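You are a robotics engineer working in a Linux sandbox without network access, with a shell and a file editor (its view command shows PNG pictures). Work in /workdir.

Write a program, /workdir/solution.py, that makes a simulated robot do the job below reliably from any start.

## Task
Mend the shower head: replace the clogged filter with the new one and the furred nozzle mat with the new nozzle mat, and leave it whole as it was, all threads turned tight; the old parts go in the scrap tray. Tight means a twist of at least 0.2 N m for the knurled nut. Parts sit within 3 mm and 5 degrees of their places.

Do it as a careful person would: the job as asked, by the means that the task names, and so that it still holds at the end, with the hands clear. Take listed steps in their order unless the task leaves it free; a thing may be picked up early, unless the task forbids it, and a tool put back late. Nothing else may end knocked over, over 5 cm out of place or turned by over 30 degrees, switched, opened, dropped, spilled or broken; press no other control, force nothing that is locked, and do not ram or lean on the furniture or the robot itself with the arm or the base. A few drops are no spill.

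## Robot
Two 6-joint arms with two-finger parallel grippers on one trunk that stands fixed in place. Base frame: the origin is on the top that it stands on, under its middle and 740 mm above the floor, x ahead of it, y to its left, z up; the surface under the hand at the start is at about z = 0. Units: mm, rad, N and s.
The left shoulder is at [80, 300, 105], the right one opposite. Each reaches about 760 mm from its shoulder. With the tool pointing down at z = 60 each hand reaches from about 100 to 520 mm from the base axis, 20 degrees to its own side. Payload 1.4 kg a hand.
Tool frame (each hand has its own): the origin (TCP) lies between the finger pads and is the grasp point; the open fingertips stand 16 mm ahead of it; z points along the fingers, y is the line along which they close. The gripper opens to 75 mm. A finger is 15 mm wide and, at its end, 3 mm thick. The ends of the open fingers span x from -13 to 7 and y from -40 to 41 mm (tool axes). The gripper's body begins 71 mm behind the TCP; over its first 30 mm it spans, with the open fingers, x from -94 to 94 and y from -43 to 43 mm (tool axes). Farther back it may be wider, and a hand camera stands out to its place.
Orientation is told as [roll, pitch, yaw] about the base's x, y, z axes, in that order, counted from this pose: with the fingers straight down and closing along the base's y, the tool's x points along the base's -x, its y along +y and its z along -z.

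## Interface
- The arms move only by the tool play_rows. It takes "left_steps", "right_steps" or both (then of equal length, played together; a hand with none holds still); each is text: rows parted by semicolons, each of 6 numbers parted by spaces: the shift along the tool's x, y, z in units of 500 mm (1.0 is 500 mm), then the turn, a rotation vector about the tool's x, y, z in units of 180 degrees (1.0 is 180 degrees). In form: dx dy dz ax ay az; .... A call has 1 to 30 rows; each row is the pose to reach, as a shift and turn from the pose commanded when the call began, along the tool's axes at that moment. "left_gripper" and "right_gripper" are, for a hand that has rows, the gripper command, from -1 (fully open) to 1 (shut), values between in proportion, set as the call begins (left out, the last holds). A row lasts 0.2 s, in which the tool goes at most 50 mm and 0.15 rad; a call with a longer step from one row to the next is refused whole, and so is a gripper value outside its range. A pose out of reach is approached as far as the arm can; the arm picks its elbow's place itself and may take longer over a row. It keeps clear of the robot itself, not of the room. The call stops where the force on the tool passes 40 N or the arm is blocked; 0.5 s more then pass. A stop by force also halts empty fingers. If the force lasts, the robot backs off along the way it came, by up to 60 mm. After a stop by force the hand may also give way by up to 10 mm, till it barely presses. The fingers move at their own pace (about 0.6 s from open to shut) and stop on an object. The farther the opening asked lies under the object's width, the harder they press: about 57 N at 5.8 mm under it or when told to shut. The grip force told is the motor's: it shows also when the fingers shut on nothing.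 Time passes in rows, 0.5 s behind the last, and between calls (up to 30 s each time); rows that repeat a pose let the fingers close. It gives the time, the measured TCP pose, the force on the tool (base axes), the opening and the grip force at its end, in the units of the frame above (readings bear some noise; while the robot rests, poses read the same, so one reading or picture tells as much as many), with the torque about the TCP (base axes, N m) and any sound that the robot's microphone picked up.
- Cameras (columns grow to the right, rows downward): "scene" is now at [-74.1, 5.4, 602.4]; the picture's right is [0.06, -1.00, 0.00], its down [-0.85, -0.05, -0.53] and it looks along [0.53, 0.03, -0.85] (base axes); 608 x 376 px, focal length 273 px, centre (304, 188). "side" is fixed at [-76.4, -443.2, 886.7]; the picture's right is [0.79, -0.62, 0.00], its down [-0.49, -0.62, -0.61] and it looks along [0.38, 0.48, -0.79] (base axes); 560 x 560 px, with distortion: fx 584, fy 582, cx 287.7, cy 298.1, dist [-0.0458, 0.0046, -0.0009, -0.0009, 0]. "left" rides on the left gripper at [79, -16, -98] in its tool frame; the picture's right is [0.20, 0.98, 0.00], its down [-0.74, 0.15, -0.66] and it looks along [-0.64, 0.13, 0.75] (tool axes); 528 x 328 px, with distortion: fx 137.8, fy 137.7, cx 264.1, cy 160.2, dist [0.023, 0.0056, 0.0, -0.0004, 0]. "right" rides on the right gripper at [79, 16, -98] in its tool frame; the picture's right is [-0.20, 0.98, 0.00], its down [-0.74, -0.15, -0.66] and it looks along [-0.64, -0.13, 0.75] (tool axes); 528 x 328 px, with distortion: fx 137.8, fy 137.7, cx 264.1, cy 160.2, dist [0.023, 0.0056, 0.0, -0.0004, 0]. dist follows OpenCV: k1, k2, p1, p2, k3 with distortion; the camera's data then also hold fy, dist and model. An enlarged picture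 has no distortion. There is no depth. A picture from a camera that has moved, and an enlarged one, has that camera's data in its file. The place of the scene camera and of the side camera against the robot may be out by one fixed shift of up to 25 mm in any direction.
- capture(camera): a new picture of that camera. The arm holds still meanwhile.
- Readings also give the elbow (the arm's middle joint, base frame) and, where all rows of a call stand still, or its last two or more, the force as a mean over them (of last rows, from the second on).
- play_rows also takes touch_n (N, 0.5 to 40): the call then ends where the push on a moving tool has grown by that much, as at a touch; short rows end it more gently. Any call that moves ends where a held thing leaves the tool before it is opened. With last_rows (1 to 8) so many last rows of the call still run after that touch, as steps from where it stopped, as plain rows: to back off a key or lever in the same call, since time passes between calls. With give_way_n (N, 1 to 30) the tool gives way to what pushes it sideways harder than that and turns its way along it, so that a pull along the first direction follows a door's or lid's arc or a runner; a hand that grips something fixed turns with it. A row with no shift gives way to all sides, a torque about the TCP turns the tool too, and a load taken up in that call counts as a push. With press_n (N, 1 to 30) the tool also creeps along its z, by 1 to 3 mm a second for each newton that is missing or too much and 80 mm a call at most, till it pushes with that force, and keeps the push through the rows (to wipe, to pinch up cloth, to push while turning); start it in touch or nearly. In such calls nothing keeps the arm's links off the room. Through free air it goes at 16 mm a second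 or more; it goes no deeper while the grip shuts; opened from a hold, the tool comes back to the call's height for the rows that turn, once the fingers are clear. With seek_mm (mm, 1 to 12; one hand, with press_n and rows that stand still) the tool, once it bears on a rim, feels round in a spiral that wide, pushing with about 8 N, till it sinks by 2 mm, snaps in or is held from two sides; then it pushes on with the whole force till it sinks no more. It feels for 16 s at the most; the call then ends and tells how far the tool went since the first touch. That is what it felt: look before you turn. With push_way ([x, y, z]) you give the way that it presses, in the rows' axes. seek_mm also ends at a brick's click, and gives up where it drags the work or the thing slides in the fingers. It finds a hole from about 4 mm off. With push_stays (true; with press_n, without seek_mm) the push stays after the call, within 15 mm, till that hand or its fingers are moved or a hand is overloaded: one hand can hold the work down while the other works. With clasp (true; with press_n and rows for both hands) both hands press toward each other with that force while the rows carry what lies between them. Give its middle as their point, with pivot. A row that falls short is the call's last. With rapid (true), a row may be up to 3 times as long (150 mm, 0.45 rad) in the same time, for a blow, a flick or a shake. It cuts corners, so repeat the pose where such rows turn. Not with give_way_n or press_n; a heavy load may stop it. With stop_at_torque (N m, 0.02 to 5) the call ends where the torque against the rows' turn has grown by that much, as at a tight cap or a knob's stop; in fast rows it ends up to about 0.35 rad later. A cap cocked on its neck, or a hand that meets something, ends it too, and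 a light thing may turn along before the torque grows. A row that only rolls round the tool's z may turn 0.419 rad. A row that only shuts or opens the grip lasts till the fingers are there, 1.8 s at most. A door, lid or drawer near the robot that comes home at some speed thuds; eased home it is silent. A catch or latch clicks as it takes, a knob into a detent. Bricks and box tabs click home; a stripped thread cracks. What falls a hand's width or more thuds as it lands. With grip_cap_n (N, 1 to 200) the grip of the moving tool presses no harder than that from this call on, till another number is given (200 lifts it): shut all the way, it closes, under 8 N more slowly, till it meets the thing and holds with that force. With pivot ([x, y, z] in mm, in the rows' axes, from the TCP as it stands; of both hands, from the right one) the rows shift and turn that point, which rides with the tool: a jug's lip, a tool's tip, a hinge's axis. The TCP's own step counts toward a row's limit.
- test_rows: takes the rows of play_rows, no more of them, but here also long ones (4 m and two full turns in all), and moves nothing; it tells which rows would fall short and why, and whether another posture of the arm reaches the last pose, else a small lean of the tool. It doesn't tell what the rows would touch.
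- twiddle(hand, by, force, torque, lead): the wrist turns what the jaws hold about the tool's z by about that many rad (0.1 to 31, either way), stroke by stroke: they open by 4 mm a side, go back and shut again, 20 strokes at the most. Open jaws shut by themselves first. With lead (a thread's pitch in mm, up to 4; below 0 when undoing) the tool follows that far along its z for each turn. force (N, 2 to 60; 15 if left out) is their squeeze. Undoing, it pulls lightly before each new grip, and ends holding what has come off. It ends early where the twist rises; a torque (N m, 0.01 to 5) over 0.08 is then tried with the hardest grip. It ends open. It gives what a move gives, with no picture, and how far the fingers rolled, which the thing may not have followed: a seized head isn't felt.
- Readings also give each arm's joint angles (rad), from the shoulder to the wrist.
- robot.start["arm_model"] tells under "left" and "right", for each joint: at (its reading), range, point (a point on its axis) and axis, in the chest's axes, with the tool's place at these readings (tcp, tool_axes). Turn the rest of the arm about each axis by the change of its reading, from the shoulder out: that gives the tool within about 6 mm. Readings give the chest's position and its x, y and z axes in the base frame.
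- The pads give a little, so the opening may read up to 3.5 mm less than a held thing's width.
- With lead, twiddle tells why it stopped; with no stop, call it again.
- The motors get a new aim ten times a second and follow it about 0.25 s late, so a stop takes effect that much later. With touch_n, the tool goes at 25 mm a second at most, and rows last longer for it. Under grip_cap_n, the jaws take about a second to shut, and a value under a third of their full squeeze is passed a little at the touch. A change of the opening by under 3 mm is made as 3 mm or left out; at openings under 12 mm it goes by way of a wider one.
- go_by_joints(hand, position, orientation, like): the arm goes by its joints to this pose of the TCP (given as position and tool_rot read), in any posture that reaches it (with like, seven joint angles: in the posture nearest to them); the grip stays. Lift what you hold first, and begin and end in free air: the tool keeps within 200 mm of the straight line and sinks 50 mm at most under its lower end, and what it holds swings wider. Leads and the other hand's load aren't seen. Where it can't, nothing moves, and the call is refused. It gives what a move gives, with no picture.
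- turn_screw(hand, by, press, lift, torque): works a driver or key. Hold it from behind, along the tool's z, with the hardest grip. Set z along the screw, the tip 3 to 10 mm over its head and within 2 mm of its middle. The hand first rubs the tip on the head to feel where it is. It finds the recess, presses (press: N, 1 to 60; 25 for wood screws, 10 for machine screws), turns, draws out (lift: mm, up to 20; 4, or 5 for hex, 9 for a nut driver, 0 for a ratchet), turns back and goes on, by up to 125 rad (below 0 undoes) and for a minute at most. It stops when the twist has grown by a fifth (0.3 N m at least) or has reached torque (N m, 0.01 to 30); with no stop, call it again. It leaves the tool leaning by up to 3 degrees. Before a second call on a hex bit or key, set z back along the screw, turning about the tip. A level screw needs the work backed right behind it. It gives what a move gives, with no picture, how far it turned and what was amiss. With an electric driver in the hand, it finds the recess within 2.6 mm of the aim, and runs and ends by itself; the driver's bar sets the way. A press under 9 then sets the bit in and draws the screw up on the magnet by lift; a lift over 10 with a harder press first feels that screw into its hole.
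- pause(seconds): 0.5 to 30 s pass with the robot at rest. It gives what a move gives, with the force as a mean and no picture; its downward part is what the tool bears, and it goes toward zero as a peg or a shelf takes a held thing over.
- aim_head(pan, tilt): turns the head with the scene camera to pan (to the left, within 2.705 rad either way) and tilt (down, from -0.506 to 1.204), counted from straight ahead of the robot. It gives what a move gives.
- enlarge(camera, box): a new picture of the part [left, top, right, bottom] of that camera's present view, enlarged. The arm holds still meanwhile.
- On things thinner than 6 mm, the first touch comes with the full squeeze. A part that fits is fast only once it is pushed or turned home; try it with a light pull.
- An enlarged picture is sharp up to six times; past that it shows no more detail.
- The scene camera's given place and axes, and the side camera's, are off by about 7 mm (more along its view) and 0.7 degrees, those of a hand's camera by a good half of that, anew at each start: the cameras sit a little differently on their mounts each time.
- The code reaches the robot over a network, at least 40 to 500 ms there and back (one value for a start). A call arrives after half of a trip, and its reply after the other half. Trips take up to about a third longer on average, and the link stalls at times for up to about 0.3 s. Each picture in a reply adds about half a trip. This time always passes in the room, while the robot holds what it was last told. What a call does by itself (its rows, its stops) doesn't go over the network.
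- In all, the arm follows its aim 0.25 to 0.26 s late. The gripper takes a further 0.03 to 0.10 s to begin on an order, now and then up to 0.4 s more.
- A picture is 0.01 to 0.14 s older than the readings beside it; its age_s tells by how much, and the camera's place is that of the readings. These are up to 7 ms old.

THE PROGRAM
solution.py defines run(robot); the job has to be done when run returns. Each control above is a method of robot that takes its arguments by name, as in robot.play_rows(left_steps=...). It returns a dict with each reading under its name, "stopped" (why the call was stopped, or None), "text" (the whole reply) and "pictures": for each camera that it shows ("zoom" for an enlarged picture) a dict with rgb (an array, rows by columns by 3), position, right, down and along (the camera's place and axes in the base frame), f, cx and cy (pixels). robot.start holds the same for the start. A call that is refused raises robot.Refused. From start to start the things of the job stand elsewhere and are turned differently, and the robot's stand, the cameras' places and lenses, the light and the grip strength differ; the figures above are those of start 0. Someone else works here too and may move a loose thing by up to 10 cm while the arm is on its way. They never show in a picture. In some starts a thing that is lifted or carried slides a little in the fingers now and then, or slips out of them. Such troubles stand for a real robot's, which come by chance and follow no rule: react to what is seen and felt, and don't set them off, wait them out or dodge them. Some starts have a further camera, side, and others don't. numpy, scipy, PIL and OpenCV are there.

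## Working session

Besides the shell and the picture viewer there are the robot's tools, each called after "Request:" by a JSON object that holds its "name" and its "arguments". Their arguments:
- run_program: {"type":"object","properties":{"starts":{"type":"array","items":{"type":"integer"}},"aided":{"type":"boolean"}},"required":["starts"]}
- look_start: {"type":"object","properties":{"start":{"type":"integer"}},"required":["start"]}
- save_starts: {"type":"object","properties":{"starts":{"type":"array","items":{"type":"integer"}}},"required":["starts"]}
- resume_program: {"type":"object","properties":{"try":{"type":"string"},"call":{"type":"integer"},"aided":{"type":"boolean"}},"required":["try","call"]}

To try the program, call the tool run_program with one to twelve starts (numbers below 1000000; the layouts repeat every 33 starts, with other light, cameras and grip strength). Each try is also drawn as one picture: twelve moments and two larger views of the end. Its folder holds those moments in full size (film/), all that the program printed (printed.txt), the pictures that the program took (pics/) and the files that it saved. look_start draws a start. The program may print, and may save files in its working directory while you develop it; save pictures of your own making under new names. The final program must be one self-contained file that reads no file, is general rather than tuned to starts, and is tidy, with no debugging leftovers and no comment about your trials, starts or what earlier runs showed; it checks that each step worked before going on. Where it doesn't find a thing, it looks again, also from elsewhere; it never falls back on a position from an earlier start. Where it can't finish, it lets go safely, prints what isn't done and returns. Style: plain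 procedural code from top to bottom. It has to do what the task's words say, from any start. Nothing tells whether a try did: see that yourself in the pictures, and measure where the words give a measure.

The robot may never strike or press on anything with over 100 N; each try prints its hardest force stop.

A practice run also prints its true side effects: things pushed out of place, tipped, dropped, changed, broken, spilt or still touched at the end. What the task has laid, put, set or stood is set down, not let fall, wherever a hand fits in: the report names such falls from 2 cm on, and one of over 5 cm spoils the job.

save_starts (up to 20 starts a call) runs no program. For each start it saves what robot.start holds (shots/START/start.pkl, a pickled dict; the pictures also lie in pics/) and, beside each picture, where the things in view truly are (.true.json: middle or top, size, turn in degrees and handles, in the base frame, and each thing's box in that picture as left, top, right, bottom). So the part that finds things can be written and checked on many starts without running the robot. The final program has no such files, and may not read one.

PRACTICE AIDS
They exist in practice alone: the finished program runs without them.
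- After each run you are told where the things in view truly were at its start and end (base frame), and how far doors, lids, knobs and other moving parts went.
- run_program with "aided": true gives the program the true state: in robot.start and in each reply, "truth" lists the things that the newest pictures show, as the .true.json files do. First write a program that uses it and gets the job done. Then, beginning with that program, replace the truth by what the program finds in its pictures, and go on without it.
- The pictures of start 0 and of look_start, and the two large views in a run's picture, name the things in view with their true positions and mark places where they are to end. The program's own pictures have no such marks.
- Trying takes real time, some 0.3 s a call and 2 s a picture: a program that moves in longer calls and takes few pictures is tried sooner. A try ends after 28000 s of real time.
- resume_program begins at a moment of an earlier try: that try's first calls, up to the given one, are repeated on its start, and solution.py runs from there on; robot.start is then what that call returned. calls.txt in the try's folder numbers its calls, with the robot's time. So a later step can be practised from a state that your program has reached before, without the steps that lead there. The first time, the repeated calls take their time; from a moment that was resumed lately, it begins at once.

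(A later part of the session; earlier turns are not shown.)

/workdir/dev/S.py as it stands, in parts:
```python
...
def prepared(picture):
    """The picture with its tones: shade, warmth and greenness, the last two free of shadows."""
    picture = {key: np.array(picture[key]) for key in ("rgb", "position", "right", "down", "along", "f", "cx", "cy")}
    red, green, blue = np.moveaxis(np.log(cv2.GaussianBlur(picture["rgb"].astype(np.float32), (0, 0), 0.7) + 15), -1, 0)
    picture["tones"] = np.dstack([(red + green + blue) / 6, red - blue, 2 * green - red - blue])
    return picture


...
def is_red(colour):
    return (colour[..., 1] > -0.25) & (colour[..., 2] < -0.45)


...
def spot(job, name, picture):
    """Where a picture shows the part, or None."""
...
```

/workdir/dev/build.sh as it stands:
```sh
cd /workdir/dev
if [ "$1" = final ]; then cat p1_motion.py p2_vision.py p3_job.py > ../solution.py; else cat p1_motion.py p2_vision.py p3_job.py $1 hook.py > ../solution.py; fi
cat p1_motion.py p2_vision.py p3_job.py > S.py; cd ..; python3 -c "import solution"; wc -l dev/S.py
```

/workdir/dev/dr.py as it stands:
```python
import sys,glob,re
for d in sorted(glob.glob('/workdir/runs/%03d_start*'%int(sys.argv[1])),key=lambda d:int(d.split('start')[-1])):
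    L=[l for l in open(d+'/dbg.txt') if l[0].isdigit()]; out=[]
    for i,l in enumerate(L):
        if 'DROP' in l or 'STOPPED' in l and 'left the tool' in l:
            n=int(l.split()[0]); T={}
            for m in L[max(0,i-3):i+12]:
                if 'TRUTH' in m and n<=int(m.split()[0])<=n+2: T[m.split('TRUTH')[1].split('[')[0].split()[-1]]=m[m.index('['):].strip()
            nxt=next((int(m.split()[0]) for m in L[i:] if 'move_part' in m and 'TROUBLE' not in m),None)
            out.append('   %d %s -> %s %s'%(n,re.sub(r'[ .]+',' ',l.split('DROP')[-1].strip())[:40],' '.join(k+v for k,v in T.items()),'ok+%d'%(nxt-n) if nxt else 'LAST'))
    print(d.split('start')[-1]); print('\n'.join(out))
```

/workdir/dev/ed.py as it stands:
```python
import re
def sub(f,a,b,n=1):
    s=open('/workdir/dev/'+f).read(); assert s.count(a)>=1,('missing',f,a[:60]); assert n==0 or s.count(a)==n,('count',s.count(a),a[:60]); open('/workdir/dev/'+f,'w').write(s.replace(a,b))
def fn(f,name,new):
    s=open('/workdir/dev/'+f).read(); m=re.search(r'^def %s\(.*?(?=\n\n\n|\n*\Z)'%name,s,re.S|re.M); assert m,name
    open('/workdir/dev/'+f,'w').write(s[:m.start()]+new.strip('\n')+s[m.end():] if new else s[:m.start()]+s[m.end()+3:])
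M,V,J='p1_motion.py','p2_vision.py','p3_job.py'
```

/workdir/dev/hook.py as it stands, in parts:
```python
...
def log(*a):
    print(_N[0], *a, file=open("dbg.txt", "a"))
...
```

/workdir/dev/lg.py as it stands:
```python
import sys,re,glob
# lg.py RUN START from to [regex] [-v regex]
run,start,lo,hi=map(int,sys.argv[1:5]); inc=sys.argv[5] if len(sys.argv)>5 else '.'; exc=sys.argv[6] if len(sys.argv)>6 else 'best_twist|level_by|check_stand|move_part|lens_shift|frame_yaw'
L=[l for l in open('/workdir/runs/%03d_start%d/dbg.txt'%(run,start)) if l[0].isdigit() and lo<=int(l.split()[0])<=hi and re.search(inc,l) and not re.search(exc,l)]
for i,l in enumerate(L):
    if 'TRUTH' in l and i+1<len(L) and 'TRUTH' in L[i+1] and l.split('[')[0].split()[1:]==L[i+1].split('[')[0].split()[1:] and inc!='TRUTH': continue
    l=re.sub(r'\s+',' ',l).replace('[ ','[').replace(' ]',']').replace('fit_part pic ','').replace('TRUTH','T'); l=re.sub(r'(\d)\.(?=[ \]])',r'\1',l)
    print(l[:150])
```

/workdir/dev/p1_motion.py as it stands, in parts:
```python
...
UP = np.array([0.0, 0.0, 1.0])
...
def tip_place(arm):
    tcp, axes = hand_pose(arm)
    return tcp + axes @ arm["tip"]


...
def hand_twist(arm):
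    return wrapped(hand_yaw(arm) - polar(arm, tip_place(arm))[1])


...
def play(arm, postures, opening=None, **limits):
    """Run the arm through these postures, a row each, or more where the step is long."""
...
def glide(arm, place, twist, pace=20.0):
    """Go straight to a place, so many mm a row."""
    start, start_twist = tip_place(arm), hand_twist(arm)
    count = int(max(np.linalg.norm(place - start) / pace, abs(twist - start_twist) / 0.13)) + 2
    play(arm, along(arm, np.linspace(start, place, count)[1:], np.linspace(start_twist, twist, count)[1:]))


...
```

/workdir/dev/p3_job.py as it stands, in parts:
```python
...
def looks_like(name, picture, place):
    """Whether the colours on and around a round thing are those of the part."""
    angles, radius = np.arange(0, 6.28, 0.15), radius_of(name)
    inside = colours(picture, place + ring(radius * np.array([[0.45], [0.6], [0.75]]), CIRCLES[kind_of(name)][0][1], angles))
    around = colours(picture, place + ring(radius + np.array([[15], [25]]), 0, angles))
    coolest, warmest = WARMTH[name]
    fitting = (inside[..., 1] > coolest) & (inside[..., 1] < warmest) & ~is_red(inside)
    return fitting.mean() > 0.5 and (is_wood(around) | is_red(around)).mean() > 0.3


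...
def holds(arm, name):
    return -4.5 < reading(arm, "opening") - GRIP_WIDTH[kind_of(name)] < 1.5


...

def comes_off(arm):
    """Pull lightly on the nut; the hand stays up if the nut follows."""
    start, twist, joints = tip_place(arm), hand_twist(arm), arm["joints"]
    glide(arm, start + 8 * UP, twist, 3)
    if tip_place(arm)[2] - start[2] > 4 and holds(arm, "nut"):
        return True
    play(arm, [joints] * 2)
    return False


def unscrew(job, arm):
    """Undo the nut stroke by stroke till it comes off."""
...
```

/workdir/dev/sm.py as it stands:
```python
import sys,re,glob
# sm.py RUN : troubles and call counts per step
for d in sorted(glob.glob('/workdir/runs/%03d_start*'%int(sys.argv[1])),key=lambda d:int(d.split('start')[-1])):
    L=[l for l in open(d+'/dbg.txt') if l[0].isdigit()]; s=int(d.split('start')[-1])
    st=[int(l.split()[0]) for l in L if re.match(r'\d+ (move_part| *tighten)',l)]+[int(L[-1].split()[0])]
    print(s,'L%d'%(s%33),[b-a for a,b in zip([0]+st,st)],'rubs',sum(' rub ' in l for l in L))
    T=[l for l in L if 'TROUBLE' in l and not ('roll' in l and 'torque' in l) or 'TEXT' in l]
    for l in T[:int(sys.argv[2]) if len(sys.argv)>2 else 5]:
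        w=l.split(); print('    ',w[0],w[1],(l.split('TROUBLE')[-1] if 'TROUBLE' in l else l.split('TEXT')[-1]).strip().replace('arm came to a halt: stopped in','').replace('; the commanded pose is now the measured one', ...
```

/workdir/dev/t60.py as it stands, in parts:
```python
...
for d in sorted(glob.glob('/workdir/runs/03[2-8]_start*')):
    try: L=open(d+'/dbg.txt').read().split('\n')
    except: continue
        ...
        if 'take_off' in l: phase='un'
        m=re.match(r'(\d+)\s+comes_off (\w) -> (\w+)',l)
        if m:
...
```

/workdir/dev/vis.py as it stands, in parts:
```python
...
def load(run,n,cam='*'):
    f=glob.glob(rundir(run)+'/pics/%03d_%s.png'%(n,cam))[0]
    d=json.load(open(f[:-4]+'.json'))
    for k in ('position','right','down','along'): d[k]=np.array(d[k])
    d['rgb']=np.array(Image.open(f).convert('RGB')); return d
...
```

```bash
cd /workdir/dev; cat > e15.py <<'E'
from ed import *
fn(J,'comes_off','''
def comes_off(arm):
    """Pull lightly on the nut, and farther if it gives; the hand stays up if the nut follows."""
    start, twist, joints = tip_place(arm), hand_twist(arm), arm["joints"]
    for pull, least_rise in ((8, 1.3), (13, 5)):
        glide(arm, start + pull * UP, twist, 3)
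        if tip_place(arm)[2] - start[2] < least_rise or not holds(arm, "nut"):
            play(arm, [joints] * 2)
            return False
    return True
''')
sub(J,'''    fitting = (inside[..., 1] > coolest) & (inside[..., 1] < warmest) & ~is_red(inside)
''','''    fitting = (inside[..., 1] > coolest) & (inside[..., 1] < warmest) & ~is_red(inside) | (name == "frame")
''')
E
grep -n '"frame": (-1.2, 0.4)' p1_motion.py; python3 lg.py 38 1 200 420 'spot|find|TROUBLE|TRUTH.*frame' | head -40; python3 lg.py 38 9 325 352 | head -60
```

```text
51:          "old filter": (-0.35, 0.4), "frame": (-1.2, 0.4)}
200 spot frame pic -> 
201 spot frame pic -> 
202 spot frame pic -> 
203 spot frame pic -> 
205 spot frame pic -> 
207 spot frame pic -> 
209 spot frame pic -> 
212 spot frame pic -> 
213 spot frame pic -> 
215 spot frame pic -> 
216 spot frame pic -> 
218 spot frame pic -> 
219 spot frame pic -> 
221 spot frame pic -> 
222 spot frame pic -> 
225 spot frame pic -> 
226 spot frame pic -> 
228 spot frame pic -> 
229 spot frame pic -> 
231 spot frame pic -> 
232 spot frame pic -> 
234 spot frame pic -> 
235 spot frame pic -> 
239 spot frame pic -> 
242 spot frame pic -> 
242 find (frame) TROUBLE found no frame 
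242 find (frame) 
243 spot frame pic -> 
244 spot frame pic -> 
245 spot frame pic -> 
246 spot frame pic -> 
247 spot frame pic -> 
248 spot frame pic -> 
250 spot frame pic -> 
252 spot frame pic -> 
254 spot frame pic -> 
257 spot frame pic -> 
258 spot frame pic -> 
260 spot frame pic -> 
261 spot frame pic -> 
325 go_over L new filter [322.8 94.5 -10.5] [0.8 0.2 0.6] -> 0.94 
327 filter [322.8 94.5 4] 60 20 -> fit[303.3 79.6 5] tilt[-0.5 2.7] 0.75 
327 rated left [-34 1.9 0] 
329 go_over L new filter [303.3 79.6 5] [0 0 1] -> 1.90 
331 filter [303.3 79.6 4] 60 20 -> fit[307.1 78.9 4] tilt[-0.2 2.6] 0.53 
331 filter [303.3 79.6 4] 60 42.00 ASKEW -> fit[312.1 85.5 -7.2] tilt[-3.4 35.2] 0.38 
332 filter [248 42.9 91.9] 60 20 -> fit[235.9 34.7 112.1] tilt[0.8 -5.6] 0.23 
332 filter [248 42.9 91.9] 60 42.00 ASKEW -> fit[262.7 34.7 149.1] tilt[-31.8 -3.9] 0.31 
332 upturned filter [248 42.9 91.9] 60 20 -> fit[218.9 68.3 8.5] tilt[0.5 -0.5] 0.00 
334 filter [307.1 78.9 4] 25 8 -> fit[306.4 77.7 -0.3] tilt[-0.1 1.4] 0.34 
334 filter [307.1 78.9 4] 25 24.00 ASKEW -> fit[311.9 90.4 -19.2] tilt[-16.1 41.9] 0.40 
334 upturned filter [307.1 78.9 4] 25 8 -> fit[306.1 77 0.9] tilt[-0.8 1.2] 0.38 
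334 rated left [-39.2 -0.3 0] 
336 go_over L new filter [307.1 78.9 4] [0 0 1] -> -0.29 
338 filter [307.1 78.9 4] 60 20 -> fit[305 80.9 7.6] tilt[1 0.9] 0.81 
339 filter [244.8 42.1 93.7] 60 20 -> fit[259.6 -0.1 107] tilt[-0.2 3.2] 0.30 
339 filter [244.8 42.1 93.7] 60 42.00 ASKEW -> fit[295 85.5 38.5] tilt[-23 12.8] 0.49 
339 upturned filter [244.8 42.1 93.7] 60 20 -> fit[258.8 -14.4 94] tilt[3 -0.6] 0.32 
341 filter [305 80.9 7.6] 25 8 -> fit[305.3 78.9 3] tilt[1.1 1.1] 0.82 
345 STOPPED stopped in row 5 (left hand): the force on the tool passed its limit at 44 N (the readings are from after the stop); the commanded pose is
345 settle L [305.4 78.7 25.1] -0.29 1.50 TROUBLE the left arm came to a halt: stopped in row 5 (left hand): the force on the tool passed its limit at
345 recover new filter 
345 rated left [-52.4 1.3 0] 
345 rated right [-6.9 -0.3 0] 
345 choose_taker L new filter -> R 
345 pick_up R new filter 
346 rated right [-7.9 -0.1 0] 
348 go_over R new filter [305.3 78.9 0] [0 0 1] -> -0.15 
350 filter [305.3 78.9 4] 60 20 -> fit[261.2 65.9 75.8] tilt[1 0.7] 0.00 
350 filter [305.3 78.9 4] 60 42.00 ASKEW -> fit[336.2 16.7 17.3] tilt[21.7 52.2] 0.50 
351 filter [258.6 30.7 91.1] 60 20 -> fit[322.2 91.3 106.2] tilt[-2.9 -3] 0.30 
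351 filter [258.6 30.7 91.1] 60 42.00 ASKEW -> fit[291.5 77.2 136.4] tilt[1.4 -1.9] 0.45 
351 upturned filter [258.6 30.7 91.1] 60 20 -> fit[311 95.5 107.9] tilt[2.4 -1.2] 0.35 
351 filter [258.6 30.7 91.1] 60 20 -> fit[253.4 46.9 110.1] tilt[-1.3 -0] 0.15 
351 filter [258.6 30.7 91.1] 60 42.00 ASKEW -> fit[236.2 30.4 146.8] tilt[-30.7 -17.5] 0.35 
351 upturned filter [258.6 30.7 91.1] 60 20 -> fit[258.7 33.7 90.7] tilt[1 -2.7] 0.19 
351 rated right [6.6 -1.2 -0.4] 
```

```bash
cd /workdir/dev; python3 - <<'E'
s=open('e15.py').read()
s=s.replace('''fitting = (inside[..., 1] > coolest) & (inside[..., 1] < warmest) & ~is_red(inside) | (name == "frame")''','''fitting = np.where(is_red(inside), name == "frame", (inside[..., 1] > coolest) & (inside[..., 1] < warmest))''')
s+='''sub(J,"""are those of the part.\\"\\"\\"\\n    angles""","""are those of the part; the tray may show through the frame.\\"\\"\\"\\n    angles""")\n'''
open('e15.py','w').write(s)
E
python3 e15.py; sh build.sh; ls /workdir/runs/038_start1/pics | sed -n 55,75p; python3 lg.py 38 1 140 200 'spot|find|TROUBLE|TRUTH.*(frame|tray)' | tail -20
```

```text
1540 dev/S.py
227_zoom.json
227_zoom.png
232_zoom.json
232_zoom.png
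237_zoom.json
237_zoom.png
240_scene.json
240_scene.png
241_zoom.json
241_zoom.png
242_zoom.json
242_zoom.png
243_zoom.json
243_zoom.png
244_zoom.json
244_zoom.png
245_zoom.json
245_zoom.png
247_zoom.json
247_zoom.png
249_zoom.json
164 T face frame [292, -30, 139, -93, 3] 
165 free_spot frame (R) -> [264 -492 0] 
168 T face frame [218, -204, 12, -28, 0] 
168 T scrap tray [237, -202, 13, -117, 0] 
169 go_over R frame [264 -492 0] TROUBLE dropped 
196 pick_up R frame TROUBLE the frame is not where it was thought to be 
196 find (frame) 
198 spot frame pic -> 
199 spot frame pic -> 
200 spot frame pic -> 
```

```bash
cd /workdir/dev; ls /workdir/runs/038_start1/pics | grep png | head -30 | tr '\n' ' '; cat /workdir/runs/038_start1/pics/240_scene.json; cat > t61.py <<'E'
import json,numpy as np,cv2,glob
from S import *
for f in sorted(glob.glob('/workdir/runs/038_start1/pics/24[0-5]*.png')):
    j=json.load(open(f[:-3]+'json')); j['rgb']=cv2.imread(f)[...,::-1]
    p=prepared(j)
    job={'places':{}, 'false leads':[], 'arms':[{'foot':np.array([80,300.])},{'foot':np.array([80,-300.])}]}
    print(f[-14:],spot(job,'frame',p))
E
python3 t61.py
```

```text
000_left.png 000_right.png 000_scene.png 000_side.png 006_zoom.png 008_zoom.png 010_zoom.png 017_zoom.png 020_zoom.png 022_zoom.png 024_scene.png 027_zoom.png 029_zoom.png 032_zoom.png 035_zoom.png 038_scene.png 039_scene.png 043_zoom.png 157_scene.png 160_zoom.png 179_zoom.png 199_scene.png 208_zoom.png 213_zoom.png 214_zoom.png 220_zoom.png 221_zoom.png 227_zoom.png 232_zoom.png 237_zoom.png {"position": [-78.4, -7.1, 598.7], "right": [-0.0863, -0.9963, 0.0], "down": [-0.8695, 0.0753, -0.4881], "along": [0.4863, -0.0421, -0.8728], "f": 282.2, "cx": 304.0, "cy": 188.0, "age_s": 0.105}/240_scene.png [ 218. -196.    0.]
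s/241_zoom.png [ 218. -196.    0.]
s/242_zoom.png None
s/243_zoom.png [ 218. -196.    0.]
s/244_zoom.png [186. 162.   0.]
s/245_zoom.png [ 218. -196.    0.]
```

Request:
{"name": "run_program", "arguments": {"starts": [100,101,102,103,104,105,106,107,108,109,110,111], "aided": true}}

```text
start 100: the program ran to its end; ended at 1083 s after 542 calls; force stops 0; side effects: none; picture: runs/039_start100/film.png
truly, at the start (base frame, mm): new filter middle [152.0, 23.0, 5.0], turned -28.0 degrees; new nozzle mat middle [190.0, 147.0, 8.0], turned -169.0 degrees; face frame middle [293.0, -29.0, 89.0], turned -93.0 degrees; knurled nut middle [293.0, -29.0, 105.0], turned -93.0 degrees; furred nozzle mat middle [293.0, -29.0, 85.0], turned -93.0 degrees; scrap tray top [238.0, -202.0, 4.0], turned -117.0 degrees; shower head leaflet middle [534.0, -134.0, 133.0], turned -84.0 degrees; scrap tray middle [238.0, -202.0, 13.0], turned -117.0 degrees
truly, at the end (base frame, mm): new filter middle [293.0, -29.0, 73.0], turned -95.0 degrees; new nozzle mat middle [293.0, -29.0, 85.0], turned 87.0 degrees; face frame middle [294.0, -29.0, 89.0], turned -92.0 degrees; knurled nut middle [293.0, -29.0, 105.0], turned 26.0 degrees; clogged filter middle [264.0, -147.0, 9.0], turned -145.0 degrees; furred nozzle mat middle [224.0, -226.0, 12.0], turned -117.0 degrees; scrap tray top [238.0, -202.0, 4.0], turned -117.0 degrees; scrap tray middle [238.0, -202.0, 13.0], turned -117.0 degrees; shower head leaflet middle [534.0, -134.0, 133.0], turned -84.0 degrees
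The shower head is mended.

start 101: the program ran to its end; ended at 1077 s after 535 calls; force stops 0; side effects: none; picture: runs/039_start101/film.png
truly, at the start (base frame, mm): new filter middle [8.0, -127.0, 5.0], turned -166.0 degrees; new nozzle mat middle [330.0, -205.0, 8.0], turned -154.0 degrees; face frame middle [113.0, -116.0, 89.0], turned 84.0 degrees; knurled nut middle [113.0, -116.0, 105.0], turned 84.0 degrees; furred nozzle mat middle [113.0, -116.0, 85.0], turned 84.0 degrees; scrap tray top [223.0, 102.0, 4.0], turned 87.0 degrees; scrap tray middle [223.0, 102.0, 13.0], turned 87.0 degrees
truly, at the end (base frame, mm): new filter middle [113.0, -116.0, 73.0], turned -14.0 degrees; new nozzle mat middle [113.0, -117.0, 85.0], turned -97.0 degrees; face frame middle [113.0, -116.0, 89.0], turned 84.0 degrees; knurled nut middle [113.0, -116.0, 105.0], turned -78.0 degrees; clogged filter middle [218.0, 42.0, 9.0], turned 151.0 degrees; furred nozzle mat middle [222.0, 127.0, 12.0], turned 69.0 degrees; scrap tray top [223.0, 102.0, 4.0], turned 87.0 degrees; scrap tray middle [223.0, 102.0, 13.0], turned 87.0 degrees
The shower head is mended.

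start 102: the program ran to its end; ended at 1180 s after 546 calls; force stops 1, the hardest at 40 N; side effects: none; picture: runs/039_start102/film.png
truly, at the start (base frame, mm): new filter middle [135.0, -82.0, 5.0], turned 80.0 degrees; new nozzle mat middle [223.0, 136.0, 8.0], turned -60.0 degrees; face frame middle [251.0, -65.0, 89.0], turned -93.0 degrees; knurled nut middle [251.0, -65.0, 105.0], turned -93.0 degrees; furred nozzle mat middle [251.0, -65.0, 85.0], turned -93.0 degrees; scrap tray top [252.0, -285.0, 4.0], turned -85.0 degrees; scrap tray middle [252.0, -285.0, 13.0], turned -85.0 degrees; shower head leaflet middle [553.0, -57.0, 133.0], turned -105.0 degrees
truly, at the end (base frame, mm): new filter middle [251.0, -65.0, 73.0], turned 48.0 degrees; new nozzle mat middle [251.0, -65.0, 86.0], turned -93.0 degrees; face frame middle [251.0, -65.0, 89.0], turned -93.0 degrees; knurled nut middle [251.0, -65.0, 105.0], turned 137.0 degrees; clogged filter middle [256.0, -346.0, 9.0], turned 18.0 degrees; furred nozzle mat middle [248.0, -263.0, 12.0], turned -125.0 degrees; scrap tray top [252.0, -285.0, 4.0], turned -85.0 degrees; scrap tray middle [252.0, -285.0, 13.0], turned -85.0 degrees; shower head leaflet middle [553.0, -57.0, 133.0], turned -105.0 degrees
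The shower head is mended.

start 103: the program ran to its end; ended at 1014 s after 496 calls; force stops 0; side effects: none; picture: runs/039_start103/film.png
truly, at the start (base frame, mm): new filter middle [151.0, 172.0, 5.0], turned 106.0 degrees; new nozzle mat middle [290.0, 336.0, 8.0], turned 125.0 degrees; face frame middle [278.0, 64.0, 89.0], turned -94.0 degrees; knurled nut middle [278.0, 64.0, 105.0], turned -94.0 degrees; furred nozzle mat middle [278.0, 64.0, 85.0], turned -94.0 degrees; scrap tray top [242.0, -193.0, 4.0], turned -104.0 degrees; scrap tray middle [242.0, -193.0, 13.0], turned -104.0 degrees; shower head leaflet middle [598.0, 94.0, 133.0], turned -100.0 degrees
truly, at the end (base frame, mm): new filter middle [278.0, 64.0, 73.0], turned 112.0 degrees; new nozzle mat middle [277.0, 64.0, 85.0], turned 85.0 degrees; face frame middle [278.0, 64.0, 89.0], turned -94.0 degrees; knurled nut middle [278.0, 64.0, 105.0], turned -84.0 degrees; clogged filter middle [254.0, -136.0, 9.0], turned -10.0 degrees; furred nozzle mat middle [240.0, -218.0, 12.0], turned -127.0 degrees; scrap tray top [242.0, -193.0, 4.0], turned -104.0 degrees; scrap tray middle [242.0, -193.0, 13.0], turned -104.0 degrees; shower head leaflet middle [598.0, 94.0, 133.0], turned -100.0 degrees
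The shower head is mended.

start 104: the program ran to its end; ended at 1036 s after 533 calls; force stops 0; side effects: none; picture: runs/039_start104/film.png
truly, at the start (base frame, mm): new filter middle [228.0, 147.0, 5.0], turned -35.0 degrees; new nozzle mat middle [144.0, 12.0, 8.0], turned -29.0 degrees; face frame middle [278.0, -110.0, 89.0], turned -95.0 degrees; knurled nut middle [278.0, -110.0, 105.0], turned -95.0 degrees; furred nozzle mat middle [278.0, -110.0, 85.0], turned -95.0 degrees; scrap tray top [345.0, -370.0, 4.0], turned -70.0 degrees; scrap tray middle [345.0, -370.0, 13.0], turned -70.0 degrees; shower head leaflet middle [620.0, -165.0, 133.0], turned -92.0 degrees
truly, at the end (base frame, mm): new filter middle [278.0, -110.0, 73.0], turned -102.0 degrees; new nozzle mat middle [278.0, -111.0, 86.0], turned -96.0 degrees; face frame middle [278.0, -110.0, 89.0], turned -95.0 degrees; knurled nut middle [278.0, -110.0, 105.0], turned 140.0 degrees; clogged filter middle [322.0, -311.0, 9.0], turned -136.0 degrees; furred nozzle mat middle [351.0, -397.0, 12.0], turned -151.0 degrees; scrap tray top [345.0, -370.0, 4.0], turned -70.0 degrees; scrap tray middle [345.0, -370.0, 13.0], turned -70.0 degrees; shower head leaflet middle [620.0, -165.0, 133.0], turned -92.0 degrees
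The shower head is mended.

start 105: the program ran to its end; ended at 1099 s after 558 calls; force stops 0; side effects: none; picture: runs/039_start105/film.png
truly, at the start (base frame, mm): new filter middle [422.0, 22.0, 5.0], turned 101.0 degrees; new nozzle mat middle [327.0, 231.0, 8.0], turned -20.0 degrees; face frame middle [297.0, 16.0, 89.0], turned -84.0 degrees; knurled nut middle [297.0, 16.0, 105.0], turned -84.0 degrees; furred nozzle mat middle [297.0, 16.0, 85.0], turned -84.0 degrees; scrap tray top [261.0, -227.0, 4.0], turned -55.0 degrees; scrap tray middle [261.0, -227.0, 13.0], turned -55.0 degrees; shower head leaflet middle [614.0, -40.0, 133.0], turned -91.0 degrees
truly, at the end (base frame, mm): new filter middle [297.0, 16.0, 73.0], turned 178.0 degrees; new nozzle mat middle [297.0, 16.0, 85.0], turned 37.0 degrees; face frame middle [298.0, 16.0, 89.0], turned -83.0 degrees; knurled nut middle [297.0, 16.0, 105.0], turned -16.0 degrees; clogged filter middle [294.0, -283.0, 9.0], turned 43.0 degrees; furred nozzle mat middle [247.0, -209.0, 12.0], turned -109.0 degrees; scrap tray top [259.0, -228.0, 4.0], turned -56.0 degrees; scrap tray middle [259.0, -228.0, 13.0], turned -56.0 degrees
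The shower head is mended.

start 106: the program ran to its end; ended at 1120 s after 556 calls; force stops 0; side effects: none; picture: runs/039_start106/film.png
truly, at the start (base frame, mm): new filter middle [118.0, -54.0, 5.0], turned -20.0 degrees; new nozzle mat middle [120.0, 123.0, 8.0], turned 139.0 degrees; face frame middle [256.0, -42.0, 89.0], turned -89.0 degrees; knurled nut middle [256.0, -42.0, 105.0], turned -89.0 degrees; furred nozzle mat middle [256.0, -42.0, 85.0], turned -89.0 degrees; scrap tray top [326.0, -253.0, 4.0], turned -86.0 degrees; scrap tray middle [326.0, -253.0, 13.0], turned -86.0 degrees; shower head leaflet middle [596.0, -25.0, 133.0], turned -91.0 degrees
truly, at the end (base frame, mm): new filter middle [255.0, -42.0, 73.0], turned -113.0 degrees; new nozzle mat middle [255.0, -42.0, 85.0], turned 30.0 degrees; face frame middle [256.0, -42.0, 89.0], turned -89.0 degrees; knurled nut middle [256.0, -42.0, 105.0], turned 77.0 degrees; clogged filter middle [320.0, -188.0, 11.0], turned -148.0 degrees; furred nozzle mat middle [326.0, -262.0, 12.0], turned -134.0 degrees; scrap tray top [326.0, -253.0, 4.0], turned -86.0 degrees; scrap tray middle [326.0, -253.0, 13.0], turned -86.0 degrees; shower head leaflet middle [596.0, -25.0, 133.0], turned -91.0 degrees
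The shower head is mended.

start 107: the program ran to its end; ended at 1197 s after 621 calls; force stops 0; side effects: none; picture: runs/039_start107/film.png
truly, at the start (base frame, mm): new filter middle [118.0, -111.0, 5.0], turned 17.0 degrees; new nozzle mat middle [304.0, -139.0, 8.0], turned 125.0 degrees; face frame middle [186.0, 10.0, 89.0], turned 94.0 degrees; knurled nut middle [186.0, 10.0, 105.0], turned 94.0 degrees; furred nozzle mat middle [186.0, 10.0, 85.0], turned 94.0 degrees; scrap tray top [307.0, 192.0, 4.0], turned 119.0 degrees; scrap tray middle [307.0, 192.0, 13.0], turned 119.0 degrees
truly, at the end (base frame, mm): new filter middle [185.0, 10.0, 73.0], turned 34.0 degrees; new nozzle mat middle [186.0, 10.0, 85.0], turned 153.0 degrees; face frame middle [186.0, 10.0, 89.0], turned 94.0 degrees; knurled nut middle [186.0, 10.0, 105.0], turned -105.0 degrees; clogged filter middle [334.0, 141.0, 9.0], turned 28.0 degrees; furred nozzle mat middle [297.0, 213.0, 12.0], turned 138.0 degrees; scrap tray top [307.0, 192.0, 4.0], turned 119.0 degrees; scrap tray middle [307.0, 192.0, 13.0], turned 119.0 degrees
The shower head is mended.

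start 108: the program ran to its end; ended at 1105 s after 512 calls; force stops 0; side effects: none; picture: runs/039_start108/film.png
truly, at the start (base frame, mm): new filter middle [353.0, 89.0, 5.0], turned 23.0 degrees; new nozzle mat middle [376.0, 342.0, 8.0], turned -73.0 degrees; face frame middle [258.0, 36.0, 89.0], turned -85.0 degrees; knurled nut middle [258.0, 36.0, 105.0], turned -85.0 degrees; furred nozzle mat middle [258.0, 36.0, 85.0], turned -85.0 degrees; scrap tray top [299.0, -191.0, 4.0], turned -104.0 degrees; scrap tray middle [299.0, -191.0, 13.0], turned -104.0 degrees; shower head leaflet middle [618.0, 34.0, 133.0], turned -85.0 degrees
truly, at the end (base frame, mm): new filter middle [257.0, 36.0, 73.0], turned -22.0 degrees; new nozzle mat middle [257.0, 36.0, 85.0], turned -147.0 degrees; face frame middle [258.0, 36.0, 89.0], turned -85.0 degrees; knurled nut middle [258.0, 36.0, 105.0], turned -55.0 degrees; clogged filter middle [315.0, -131.0, 9.0], turned -149.0 degrees; furred nozzle mat middle [294.0, -216.0, 12.0], turned -124.0 degrees; scrap tray top [299.0, -191.0, 4.0], turned -104.0 degrees; scrap tray middle [299.0, -191.0, 13.0], turned -104.0 degrees
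The shower head is mended.

start 109: the program ran to its end; ended at 1277 s after 566 calls; force stops 0; side effects: none; picture: runs/039_start109/film.png
truly, at the start (base frame, mm): new filter middle [100.0, -22.0, 5.0], turned 53.0 degrees; new nozzle mat middle [159.0, 171.0, 8.0], turned 5.0 degrees; face frame middle [272.0, -69.0, 89.0], turned -86.0 degrees; knurled nut middle [272.0, -69.0, 105.0], turned -86.0 degrees; furred nozzle mat middle [272.0, -69.0, 85.0], turned -86.0 degrees; scrap tray top [271.0, -295.0, 4.0], turned -106.0 degrees; scrap tray middle [271.0, -295.0, 13.0], turned -106.0 degrees; shower head leaflet middle [541.0, -32.0, 133.0], turned -101.0 degrees
truly, at the end (base frame, mm): new filter middle [272.0, -68.0, 73.0], turned 2.0 degrees; new nozzle mat middle [272.0, -69.0, 85.0], turned -86.0 degrees; face frame middle [272.0, -69.0, 89.0], turned -86.0 degrees; knurled nut middle [272.0, -69.0, 105.0], turned 103.0 degrees; clogged filter middle [287.0, -236.0, 9.0], turned -156.0 degrees; furred nozzle mat middle [264.0, -319.0, 12.0], turned -137.0 degrees; scrap tray top [271.0, -295.0, 4.0], turned -106.0 degrees; scrap tray middle [271.0, -295.0, 13.0], turned -106.0 degrees; shower head leaflet middle [541.0, -32.0, 133.0], turned -101.0 degrees
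The shower head is mended.

start 110: the program ran to its end; ended at 1194 s after 525 calls; force stops 0; side effects: none; picture: runs/039_start110/film.png
truly, at the start (base frame, mm): new filter middle [210.0, -159.0, 5.0], turned -133.0 degrees; new nozzle mat middle [187.0, -6.0, 8.0], turned -41.0 degrees; face frame middle [356.0, -222.0, 89.0], turned -47.0 degrees; knurled nut middle [356.0, -222.0, 105.0], turned -47.0 degrees; furred nozzle mat middle [356.0, -222.0, 85.0], turned -47.0 degrees; scrap tray top [496.0, -408.0, 4.0], turned -69.0 degrees; scrap tray middle [496.0, -408.0, 13.0], turned -69.0 degrees; shower head leaflet middle [612.0, -133.0, 133.0], turned -35.0 degrees
truly, at the end (base frame, mm): new filter middle [357.0, -222.0, 73.0], turned 138.0 degrees; new nozzle mat middle [356.0, -221.0, 85.0], turned -107.0 degrees; face frame middle [357.0, -221.0, 89.0], turned -47.0 degrees; knurled nut middle [356.0, -222.0, 105.0], turned 68.0 degrees; clogged filter middle [477.0, -352.0, 9.0], turned -76.0 degrees; furred nozzle mat middle [504.0, -432.0, 12.0], turned -110.0 degrees; scrap tray top [496.0, -408.0, 4.0], turned -69.0 degrees; scrap tray middle [496.0, -408.0, 13.0], turned -69.0 degrees; shower head leaflet middle [612.0, -133.0, 133.0], turned -35.0 degrees
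The shower head is mended.

start 111: the program ran to its end; ended at 1159 s after 530 calls; force stops 0; side effects: none; picture: runs/039_start111/film.png
truly, at the start (base frame, mm): new filter middle [137.0, -117.0, 5.0], turned 83.0 degrees; new nozzle mat middle [224.0, -27.0, 8.0], turned -149.0 degrees; face frame middle [348.0, -181.0, 89.0], turned -43.0 degrees; knurled nut middle [348.0, -181.0, 105.0], turned -43.0 degrees; furred nozzle mat middle [348.0, -181.0, 85.0], turned -43.0 degrees; scrap tray top [474.0, -342.0, 4.0], turned -4.0 degrees; scrap tray middle [474.0, -342.0, 13.0], turned -4.0 degrees; shower head leaflet middle [520.0, 127.0, 133.0], turned -53.0 degrees
truly, at the end (base frame, mm): new filter middle [348.0, -180.0, 73.0], turned -9.0 degrees; new nozzle mat middle [348.0, -181.0, 86.0], turned -164.0 degrees; face frame middle [348.0, -180.0, 89.0], turned -44.0 degrees; knurled nut middle [348.0, -181.0, 105.0], turned 157.0 degrees; clogged filter middle [410.0, -337.0, 9.0], turned -17.0 degrees; furred nozzle mat middle [495.0, -345.0, 12.0], turned -101.0 degrees; scrap tray top [474.0, -342.0, 4.0], turned -4.0 degrees; scrap tray middle [474.0, -342.0, 13.0], turned -4.0 degrees; shower head leaflet middle [520.0, 127.0, 133.0], turned -53.0 degrees
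The shower head is mended.
```

```bash
cd /workdir/dev; python3 sm.py 39 2>&1 | cut -c1-220 | head -60; python3 dr.py 39 | cut -c1-200 | head -30
```

```text
100 L1 [32, 117, 40, 34, 32, 50, 77, 41, 33, 79] rubs 2
101 L2 [39, 114, 35, 36, 32, 66, 39, 67, 33, 67] rubs 3
     377 TEXT ['heard: thud']
     377 mount the right  row 14 (right hand): the held thing left the tool
102 L3 [32, 116, 36, 34, 31, 78, 65, 44, 34, 69] rubs 4
     371 mount the right  row 2 (right hand): the force on the tool passed its limit at 40 N (the readings are from after the stop)
103 L4 [39, 114, 33, 39, 32, 48, 42, 40, 31, 72] rubs 2
104 L5 [32, 113, 37, 39, 33, 79, 46, 43, 33, 72] rubs 4
105 L6 [39, 115, 36, 46, 32, 58, 76, 43, 36, 71] rubs 2
106 L7 [32, 119, 38, 43, 36, 45, 86, 46, 31, 73] rubs 4
107 L8 [32, 114, 39, 34, 33, 90, 85, 40, 83, 65] rubs 3
     479 pick_up the nut is not where it was thought to be
108 L9 [46, 116, 33, 37, 34, 48, 50, 42, 30, 70] rubs 2
109 L10 [39, 112, 35, 33, 30, 81, 89, 40, 32, 68] rubs 2
110 L11 [39, 115, 36, 35, 32, 49, 43, 64, 33, 73] rubs 3
     369 mount the right  row 8 (right hand): the held thing left the tool
111 L12 [39, 118, 54, 35, 35, 52, 48, 41, 34, 68] rubs 4
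     168 take_off the right  row 8 (right hand): the held thing left the tool
100

101
   377 377 STOPPED stopped in row 14 (right han -> frame[268, -436, 8, -33, 0] ok+51
102

103

104

105

106

107

108

109

110
   369 369 STOPPED stopped in row 8 (right hand -> frame[239, -312, 8, -65, 0] ok+44
111
   168 168 STOPPED stopped in row 8 (right hand ->  ok+43
```

```bash
cd /workdir/dev; python3 lg.py 39 102 345 385 | head -50; echo; python3 lg.py 39 106 215 275 'TRUTH|sight_tray|sink|scrap|fit_tray|go_over' | head -60
```

```text
345 T new nozzle mat [248, -66, 131, -93, 0] 
346 mat [244.9 -72.1 125.6] 12 8 -> fit[244.4 -71.7 125.2] tilt[-0.6 0.5] 0.75 
346 check_grip R -> tip[3.1 -0.5 19.6] lean[0.1 0.2] spin327.7 
350 T new nozzle mat [252, -66, 119, -93, 1] 
350 settle R [246.5 -70.8 114.3] -1.41 -> at[246.6 -70.8 113.2] F[1 -0 -1] Tz0.08 o21.8 g52 
355 T new nozzle mat [250, -67, 115, -93, 1] 
355 sink R [246.5 -70.8 114.3] -1.41 76.76 -> 108.53 at[245.9 -72.4 109.1] F[1 0 -0] Tz0.00 o21.8 g52 
356 T new nozzle mat [251, -66, 110, -93, 1] 
356 rub R [246.5 -70.8 105.5] -1.41 -> at[247.4 -70.9 104.7] F[4 4 2] Tz0.03 o21.8 g52 
358 T new nozzle mat [251, -66, 105, -94, 1] 
361 sink R [246.5 -70.8 103.7] -1.41 76.76 -> 98.43 at[247.1 -70.9 98.8] F[-2 -2 0] Tz-0.02 o21.8 g52 
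362 T new nozzle mat [251, -65, 100, -94, 1] 
362 rub R [246.5 -70.8 95.4] -1.41 -> at[246.2 -70 94.5] F[1 1 -0] Tz0.01 o21.8 g51 
369 T new nozzle mat [251, -65, 86, -94, 1] 
369 sink R [246.5 -70.8 93.5] -1.41 76.76 -> 80.55 at[246.4 -69.6 80.8] F[0 0 1] Tz0.02 o21.6 g52 
370 T new nozzle mat [251, -65, 87, -94, 1] 
370 mat [246.4 -69.6 80.8] 12 8 -> fit[246 -69.3 80.8] tilt[-0.1 0.3] 0.59 
370 check_grip R -> tip[3.6 -0.4 19.6] lean[0.6 0.2] spin86.5 
371 T new nozzle mat [251, -64, 86, -94, 0] 
371 STOPPED stopped in row 2 (right hand): the force on the tool passed its limit at 40 N (the readings are from after the stop); the commanded pose i
371 mount R TROUBLE the right arm came to a halt: stopped in row 2 (right hand): the force on the tool passed its limit at 40 N (the readings are from
371 recover new mat 
376 bowl [246.7 -70.8 70] 4 0 -> fit[246 -70.5 70.4] tilt[-1.1 -0.2] 0.43 
376 mat [246.7 -70.8 80] 4 0 -> fit[245.1 -69.7 80.5] tilt[-0.8 0.9] 0.71 
376 frame [246.7 -70.8 83] 4 0 -> fit[243.5 -69.3 90.6] tilt[2.4 5.9] 0.25 
376 mat [246.7 -70.8 99] 4 0 -> fit[241.9 -67.7 101.3] tilt[-0.1 0.3] 0.19 
376 frame [246.7 -70.8 87] 4 0 -> fit[242.9 -68.4 92.4] tilt[2.6 7] 0.25 
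379 bowl [246.7 -70.8 70] 4 0 -> fit[246.3 -70.2 70.5] tilt[-0.8 -0.1] 0.43 
379 mat [246.7 -70.8 80] 4 0 -> fit[245.5 -69.4 80.4] tilt[-0.7 0.9] 0.74 
379 frame [246.7 -70.8 83] 4 0 -> fit[244 -69.3 90.3] tilt[2.6 5.7] 0.24 
379 mat [246.7 -70.8 99] 4 0 -> fit[242.1 -68.4 100.7] tilt[0.2 -0.2] 0.19 
379 frame [246.7 -70.8 87] 4 0 -> fit[243.9 -69.1 90.7] tilt[2.8 6.1] 0.25 
383 settle R [246.7 -70.8 105.5] -1.20 1.50 -> at[247.4 -71.7 104.8] F[-3 -2 -2] Tz-0.04 o40.7 g0 
385 settle R [246.7 -70.8 85.5] -1.20 1.00 -> at[246.9 -71.1 84.7] F[0 2 0] Tz0.00 o40.7 g0 

215 T furred nozzle mat [328, -263, 84, -134, 1] 
215 go_over R old mat [309.9 -267.9 8] -> -1.17 
217 fit_tray pic [308 -244 0] 260 arr arr -> {0.96 [308 -244 4] 1.65} 
217 sight_tray R -> True 
225 T furred nozzle mat [326, -262, 13, -134, 1] 
228 sink R [309.9 -267.9 26.1] -1.17 -22.00 -> 6.06 at[309.9 -267.7 6.8] F[2 -0 2] Tz0.06 o22.0 g54 
229 T furred nozzle mat [326, -262, 12, -134, 0] 
232 fit_tray pic [308 -244 0] 260 arr arr -> {0.94 [308 -260 4] 1.65} 
232 sight_tray R -> False 
246 T clogged filter [257, -41, 124, -87, 1] 
246 scrap R 
248 T clogged filter [323, -254, 127, -120, 2] 
248 go_over R old filter [308 -260 79] -> -1.17 
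249 fit_tray pic [308 -260 0] 260 arr arr -> {0.95 [308 -260 4] 1.65} 
249 sight_tray R -> True 
251 T clogged filter [318, -197, 102, -149, 1] 
251 go_over R old filter [303.3 -200.2 8] -> -1.90 
253 fit_tray pic [308 -260 0] 260 arr arr -> {0.90 [312 -256 4] 1.65} 
253 sight_tray R -> True 
262 T clogged filter [320, -188, 12, -148, 2] 
262 T furred nozzle mat [326, -262, 11, -134, 0] 
264 T clogged filter [320, -188, 12, -148, 1] 
264 sink R [307.3 -196.2 26] -1.88 -22.00 -> 4.90 at[305.9 -196.2 5.1] F[-1 0 1] Tz0.02 o41.0 g54 
265 T clogged filter [320, -188, 11, -148, 5] 
265 T furred nozzle mat [326, -262, 12, -134, 0] 
268 fit_tray pic [312 -256 0] 260 arr arr -> {0.87 [312 -256 4] 1.65} 
268 sight_tray R -> True 
271 go_over R new filter [104 -60 0] [0 0 1] -> -0.00 
```

```bash
cd /workdir/dev; cat > t62.py <<'E'
import pickle,sys
run,start,lo,hi=map(int,sys.argv[1:5])
f=open('/workdir/runs/%03d_start%d/log.pkl'%(run,start),'rb')
while True:
    try: n,name,k,r=pickle.load(f)
    except: break
    if lo<=n<=hi:
        h='left' if 'left_steps' in k else 'right'
        rows=k.get(h+'_steps','').split(';')
        print(n,name,len(rows),[round(float(x)*(500 if i<3 else 180),1) for i,x in enumerate(rows[-1].split())],r[h+'_position'],r[h+'_tool_rot'],r[h+'_force'],r[h+'_ft_torque'],r['stopped'])
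E
python3 t62.py 39 102 366 374; python3 lg.py 39 102 385 400
```

```text
366 play_rows 3 [-0.0, -0.1, 3.0, -0.0, -0.0, 0.0] [252.2, -64.6, 102.6] [0.035, 0.005, -0.522] [0.1, 0.2, 0.4] [-0.05, 0.09, 0.03] None
367 play_rows 3 [-0.0, -0.1, 3.0, -0.0, -0.0, 0.0] [252.2, -64.3, 100.5] [0.037, 0.005, -0.524] [2.2, 0.3, 1.9] [-0.11, 0.08, 0.06] None
368 play_rows 3 [-0.0, -0.1, 3.0, -0.0, -0.0, 0.0] [252.5, -64.6, 100.5] [0.037, 0.005, -0.524] [1.1, 0.9, 3.5] [-0.1, 0.08, 0.01] None
369 play_rows 1 [0.0, 0.1, -4.0, -0.0, -0.0, 0.0] [252.5, -64.8, 100.7] [0.037, 0.005, -0.524] [0.0, 0.1, 1.4] [-0.01, 0.08, 0.02] None
385 settle R [246.7 -70.8 85.5] -1.20 1.00 -> at[246.9 -71.1 84.7] F[0 2 0] Tz0.00 o40.7 g0 
386 T new filter [251, -65, 73, 47, 0] 
386 T new nozzle mat [251, -65, 86, -93, 0] 
386 grasp R new mat [246.7 -70.8 85.5] -1.20 -> at[247.3 -69.5 84.8] F[-0 0 1] Tz0.00 o22.3 g52 
386 mount R 
387 mat [247.3 -69.4 79.3] 12 8 -> fit[245.9 -69.4 80.6] tilt[-0.7 0.9] 0.54 
387 mat [247.3 -69.4 79.3] 12 24.00 ASKEW -> fit[245.8 -69.5 80.7] tilt[-0.6 1] 0.53 
387 check_grip R -> tip[1.9 -0.5 20.2] lean[1.3 0.6] spin315.9 
392 bowl [246.7 -70.8 70] 4 0 -> fit[246.8 -70.9 70.6] tilt[-1.7 -0.2] 0.43 
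392 mat [246.7 -70.8 80] 4 0 -> fit[245.9 -70.3 80.8] tilt[-0.8 1] 0.65 
392 frame [246.7 -70.8 83] 4 0 -> fit[244.4 -69.6 91.4] tilt[2.3 6.3] 0.28 
392 mat [246.7 -70.8 99] 4 0 -> fit[243.3 -68.3 101.8] tilt[-0 -1.2] 0.20 
392 frame [246.7 -70.8 87] 4 0 -> fit[244 -69.3 92.1] tilt[2.4 6.5] 0.27 
392 rated right [31 -1.2 0] 
392 choose_taker R frame -> R 
392 pick_up R frame 
392 rated right [31 -1.2 0] 
395 go_over R frame [69.2 -501.8 0] [0 0 1] -> -1.17 
397 frame [69.2 -501.8 4] 60 20 -> fit[67.4 -499 2.7] tilt[0.5 1.5] 0.82 
399 frame [74.8 -501.7 3.6] 25 8 -> fit[74.1 -502.9 3.7] tilt[-0.1 0.3] 0.72 Traceback (most recent call last):
  File "/workdir/dev/t62.py", line 10, in <module>
    print(n,name,len(rows),[round(float(x)*(500 if i<3 else 180),1) for i,x in enumerate(rows[-1].split())],r[h+'_position'],r[h+'_tool_rot'],r[h+'_force'],r[h+'_ft_torque'],r['stopped'])
                                                                                                            ~^^^^^^^^^^^^^^^
KeyError: 'right_position'
```

```bash
cd /workdir/dev; sed -i 's/if lo<=n<=hi:/if lo<=n<=hi and name=="play_rows":/' t62.py; python3 t62.py 39 102 369 374; python3 - <<'E'
import pickle
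f=open('/workdir/runs/039_start102/log.pkl','rb')
while True:
    n,name,k,r=pickle.load(f)
    if n==371: print(k); print(r['text'][:700]); break
E
```

```text
369 play_rows 1 [0.0, 0.1, -4.0, -0.0, -0.0, 0.0] [252.5, -64.8, 100.7] [0.037, 0.005, -0.524] [0.0, 0.1, 1.4] [-0.01, 0.08, 0.02] None
371 play_rows 2 [0.0, 0.0, 0.0, 0.0, 0.0, 0.0] [253.1, -62.9, 103.4] [0.045, 0.01, -0.522] [-0.3, -0.3, 1.0] [0.06, -0.01, 0.0] stopped in row 2 (right hand): the force on the tool passed its limit at 40 N (the readings are from after the stop); the commanded pose is now the measured one
372 play_rows 2 [0.0, -0.0, 0.0, -0.0, -0.0, 0.0] [252.5, -63.6, 102.0] [0.042, 0.01, -0.522] [0.2, 0.3, 1.1] [-0.02, 0.04, -0.01] None
373 play_rows 5 [0.6, 0.2, -23.6, 0.3, -0.5, -0.0] [252.1, -65.0, 121.1] [0.028, 0.002, -0.522] [1.0, -0.9, -1.0] [0.01, 0.05, 0.03] None
374 play_rows 7 [1.1, -1.5, -17.1, 0.6, 0.3, -12.0] [249.1, -67.4, 140.0] [0.021, -0.003, -0.318] [-0.3, 0.1, -0.1] [0.02, 0.02, -0.03] None
{'right_steps': '0.0000000 0.0000000 0.0000000 0.0000000 0.0000000 0.0000000;0.0000000 0.0000000 0.0000000 0.0000000 0.0000000 0.0000000', 'right_gripper': -0.040000000000000036}
t: 742.0
left_position: [254.9, 339.3, 164.5]
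left_tool_rot: [0.002, -0.002, 0.199]
left_force: [0.1, -0.8, 0.0]
left_mean force: [0.0, -0.31, -0.47]
left_ft_torque: [-0.02, -0.02, 0.01]
left_opening: 75.0
left_grip_force: 0.0
left_joint angles: [-0.199, -0.103, 0.0, 1.766, 1.477, 1.573, 0.0]
left_elbow: [53.0, 299.2, 368.1]
right_position: [253.1, -62.9, 103.4]
right_tool_rot: [0.045, 0.01, -0.522]
right_force: [-0.3, -0.3, 1.0]
right_mean force: [0.27, -0.31, 1.66]
right_ft_torque: [0.06, -0.01, 0.0]
right_opening: 38.6
right_grip_force: 0.0
right_joint angles: [0.738, 0.133, 0.0, 1.772, 1.197, 1.548, 1.26]
right_elbow: [100.9, -263.2, 367.2]
right joints allow a turn about the tool's z of
```

```bash
cd /workdir/runs; for d in 02[5-9]_* 03*; do grep -H "TROUBLE.*force on the tool" $d/dbg.txt 2>/dev/null | sed -E 's/\/dbg.txt//; s/TROUBLE.*passed its limit//; s/\(the readings.*//; s/ +/ /g' ; done
```

```text
028_start27:206 take_off R old mat at 40 N 
028_start27:208 go_over R old mat [ 233.2 -105.2 -4. ] at 44 N 
028_start27:210 go_over R old mat [ 233.2 -105.2 -4. ] at 42 N 
028_start27:212 go_over R old mat [ 233.2 -105.2 -4. ] at 55 N 
028_start27:214 go_over R old mat [ 233.2 -105.2 -4. ] at 51 N 
028_start27:216 go_over R old mat [ 233.2 -105.2 -4. ] at 48 N 
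028_start27:218 go_over R old mat [ 233.2 -105.2 -4. ] at 45 N 
028_start27:220 go_over R old mat [ 233.2 -105.2 -4. ] at 57 N 
028_start27:222 go_over R old mat [ 233.2 -105.2 -4. ] at 49 N 
028_start27:224 go_over R old mat [ 233.2 -105.2 -4. ] at 42 N 
028_start27:227 go_over R old mat [ 384. -280. 0.] at 50 N 
029_start27:1 work_up R [257.6 55.2 131. ] -1.20 at 40 N 
038_start9:345 settle L [305.4 78.7 25.1] -0.29 1.50 at 44 N 
039_start102:371 mount R at 40 N 
```

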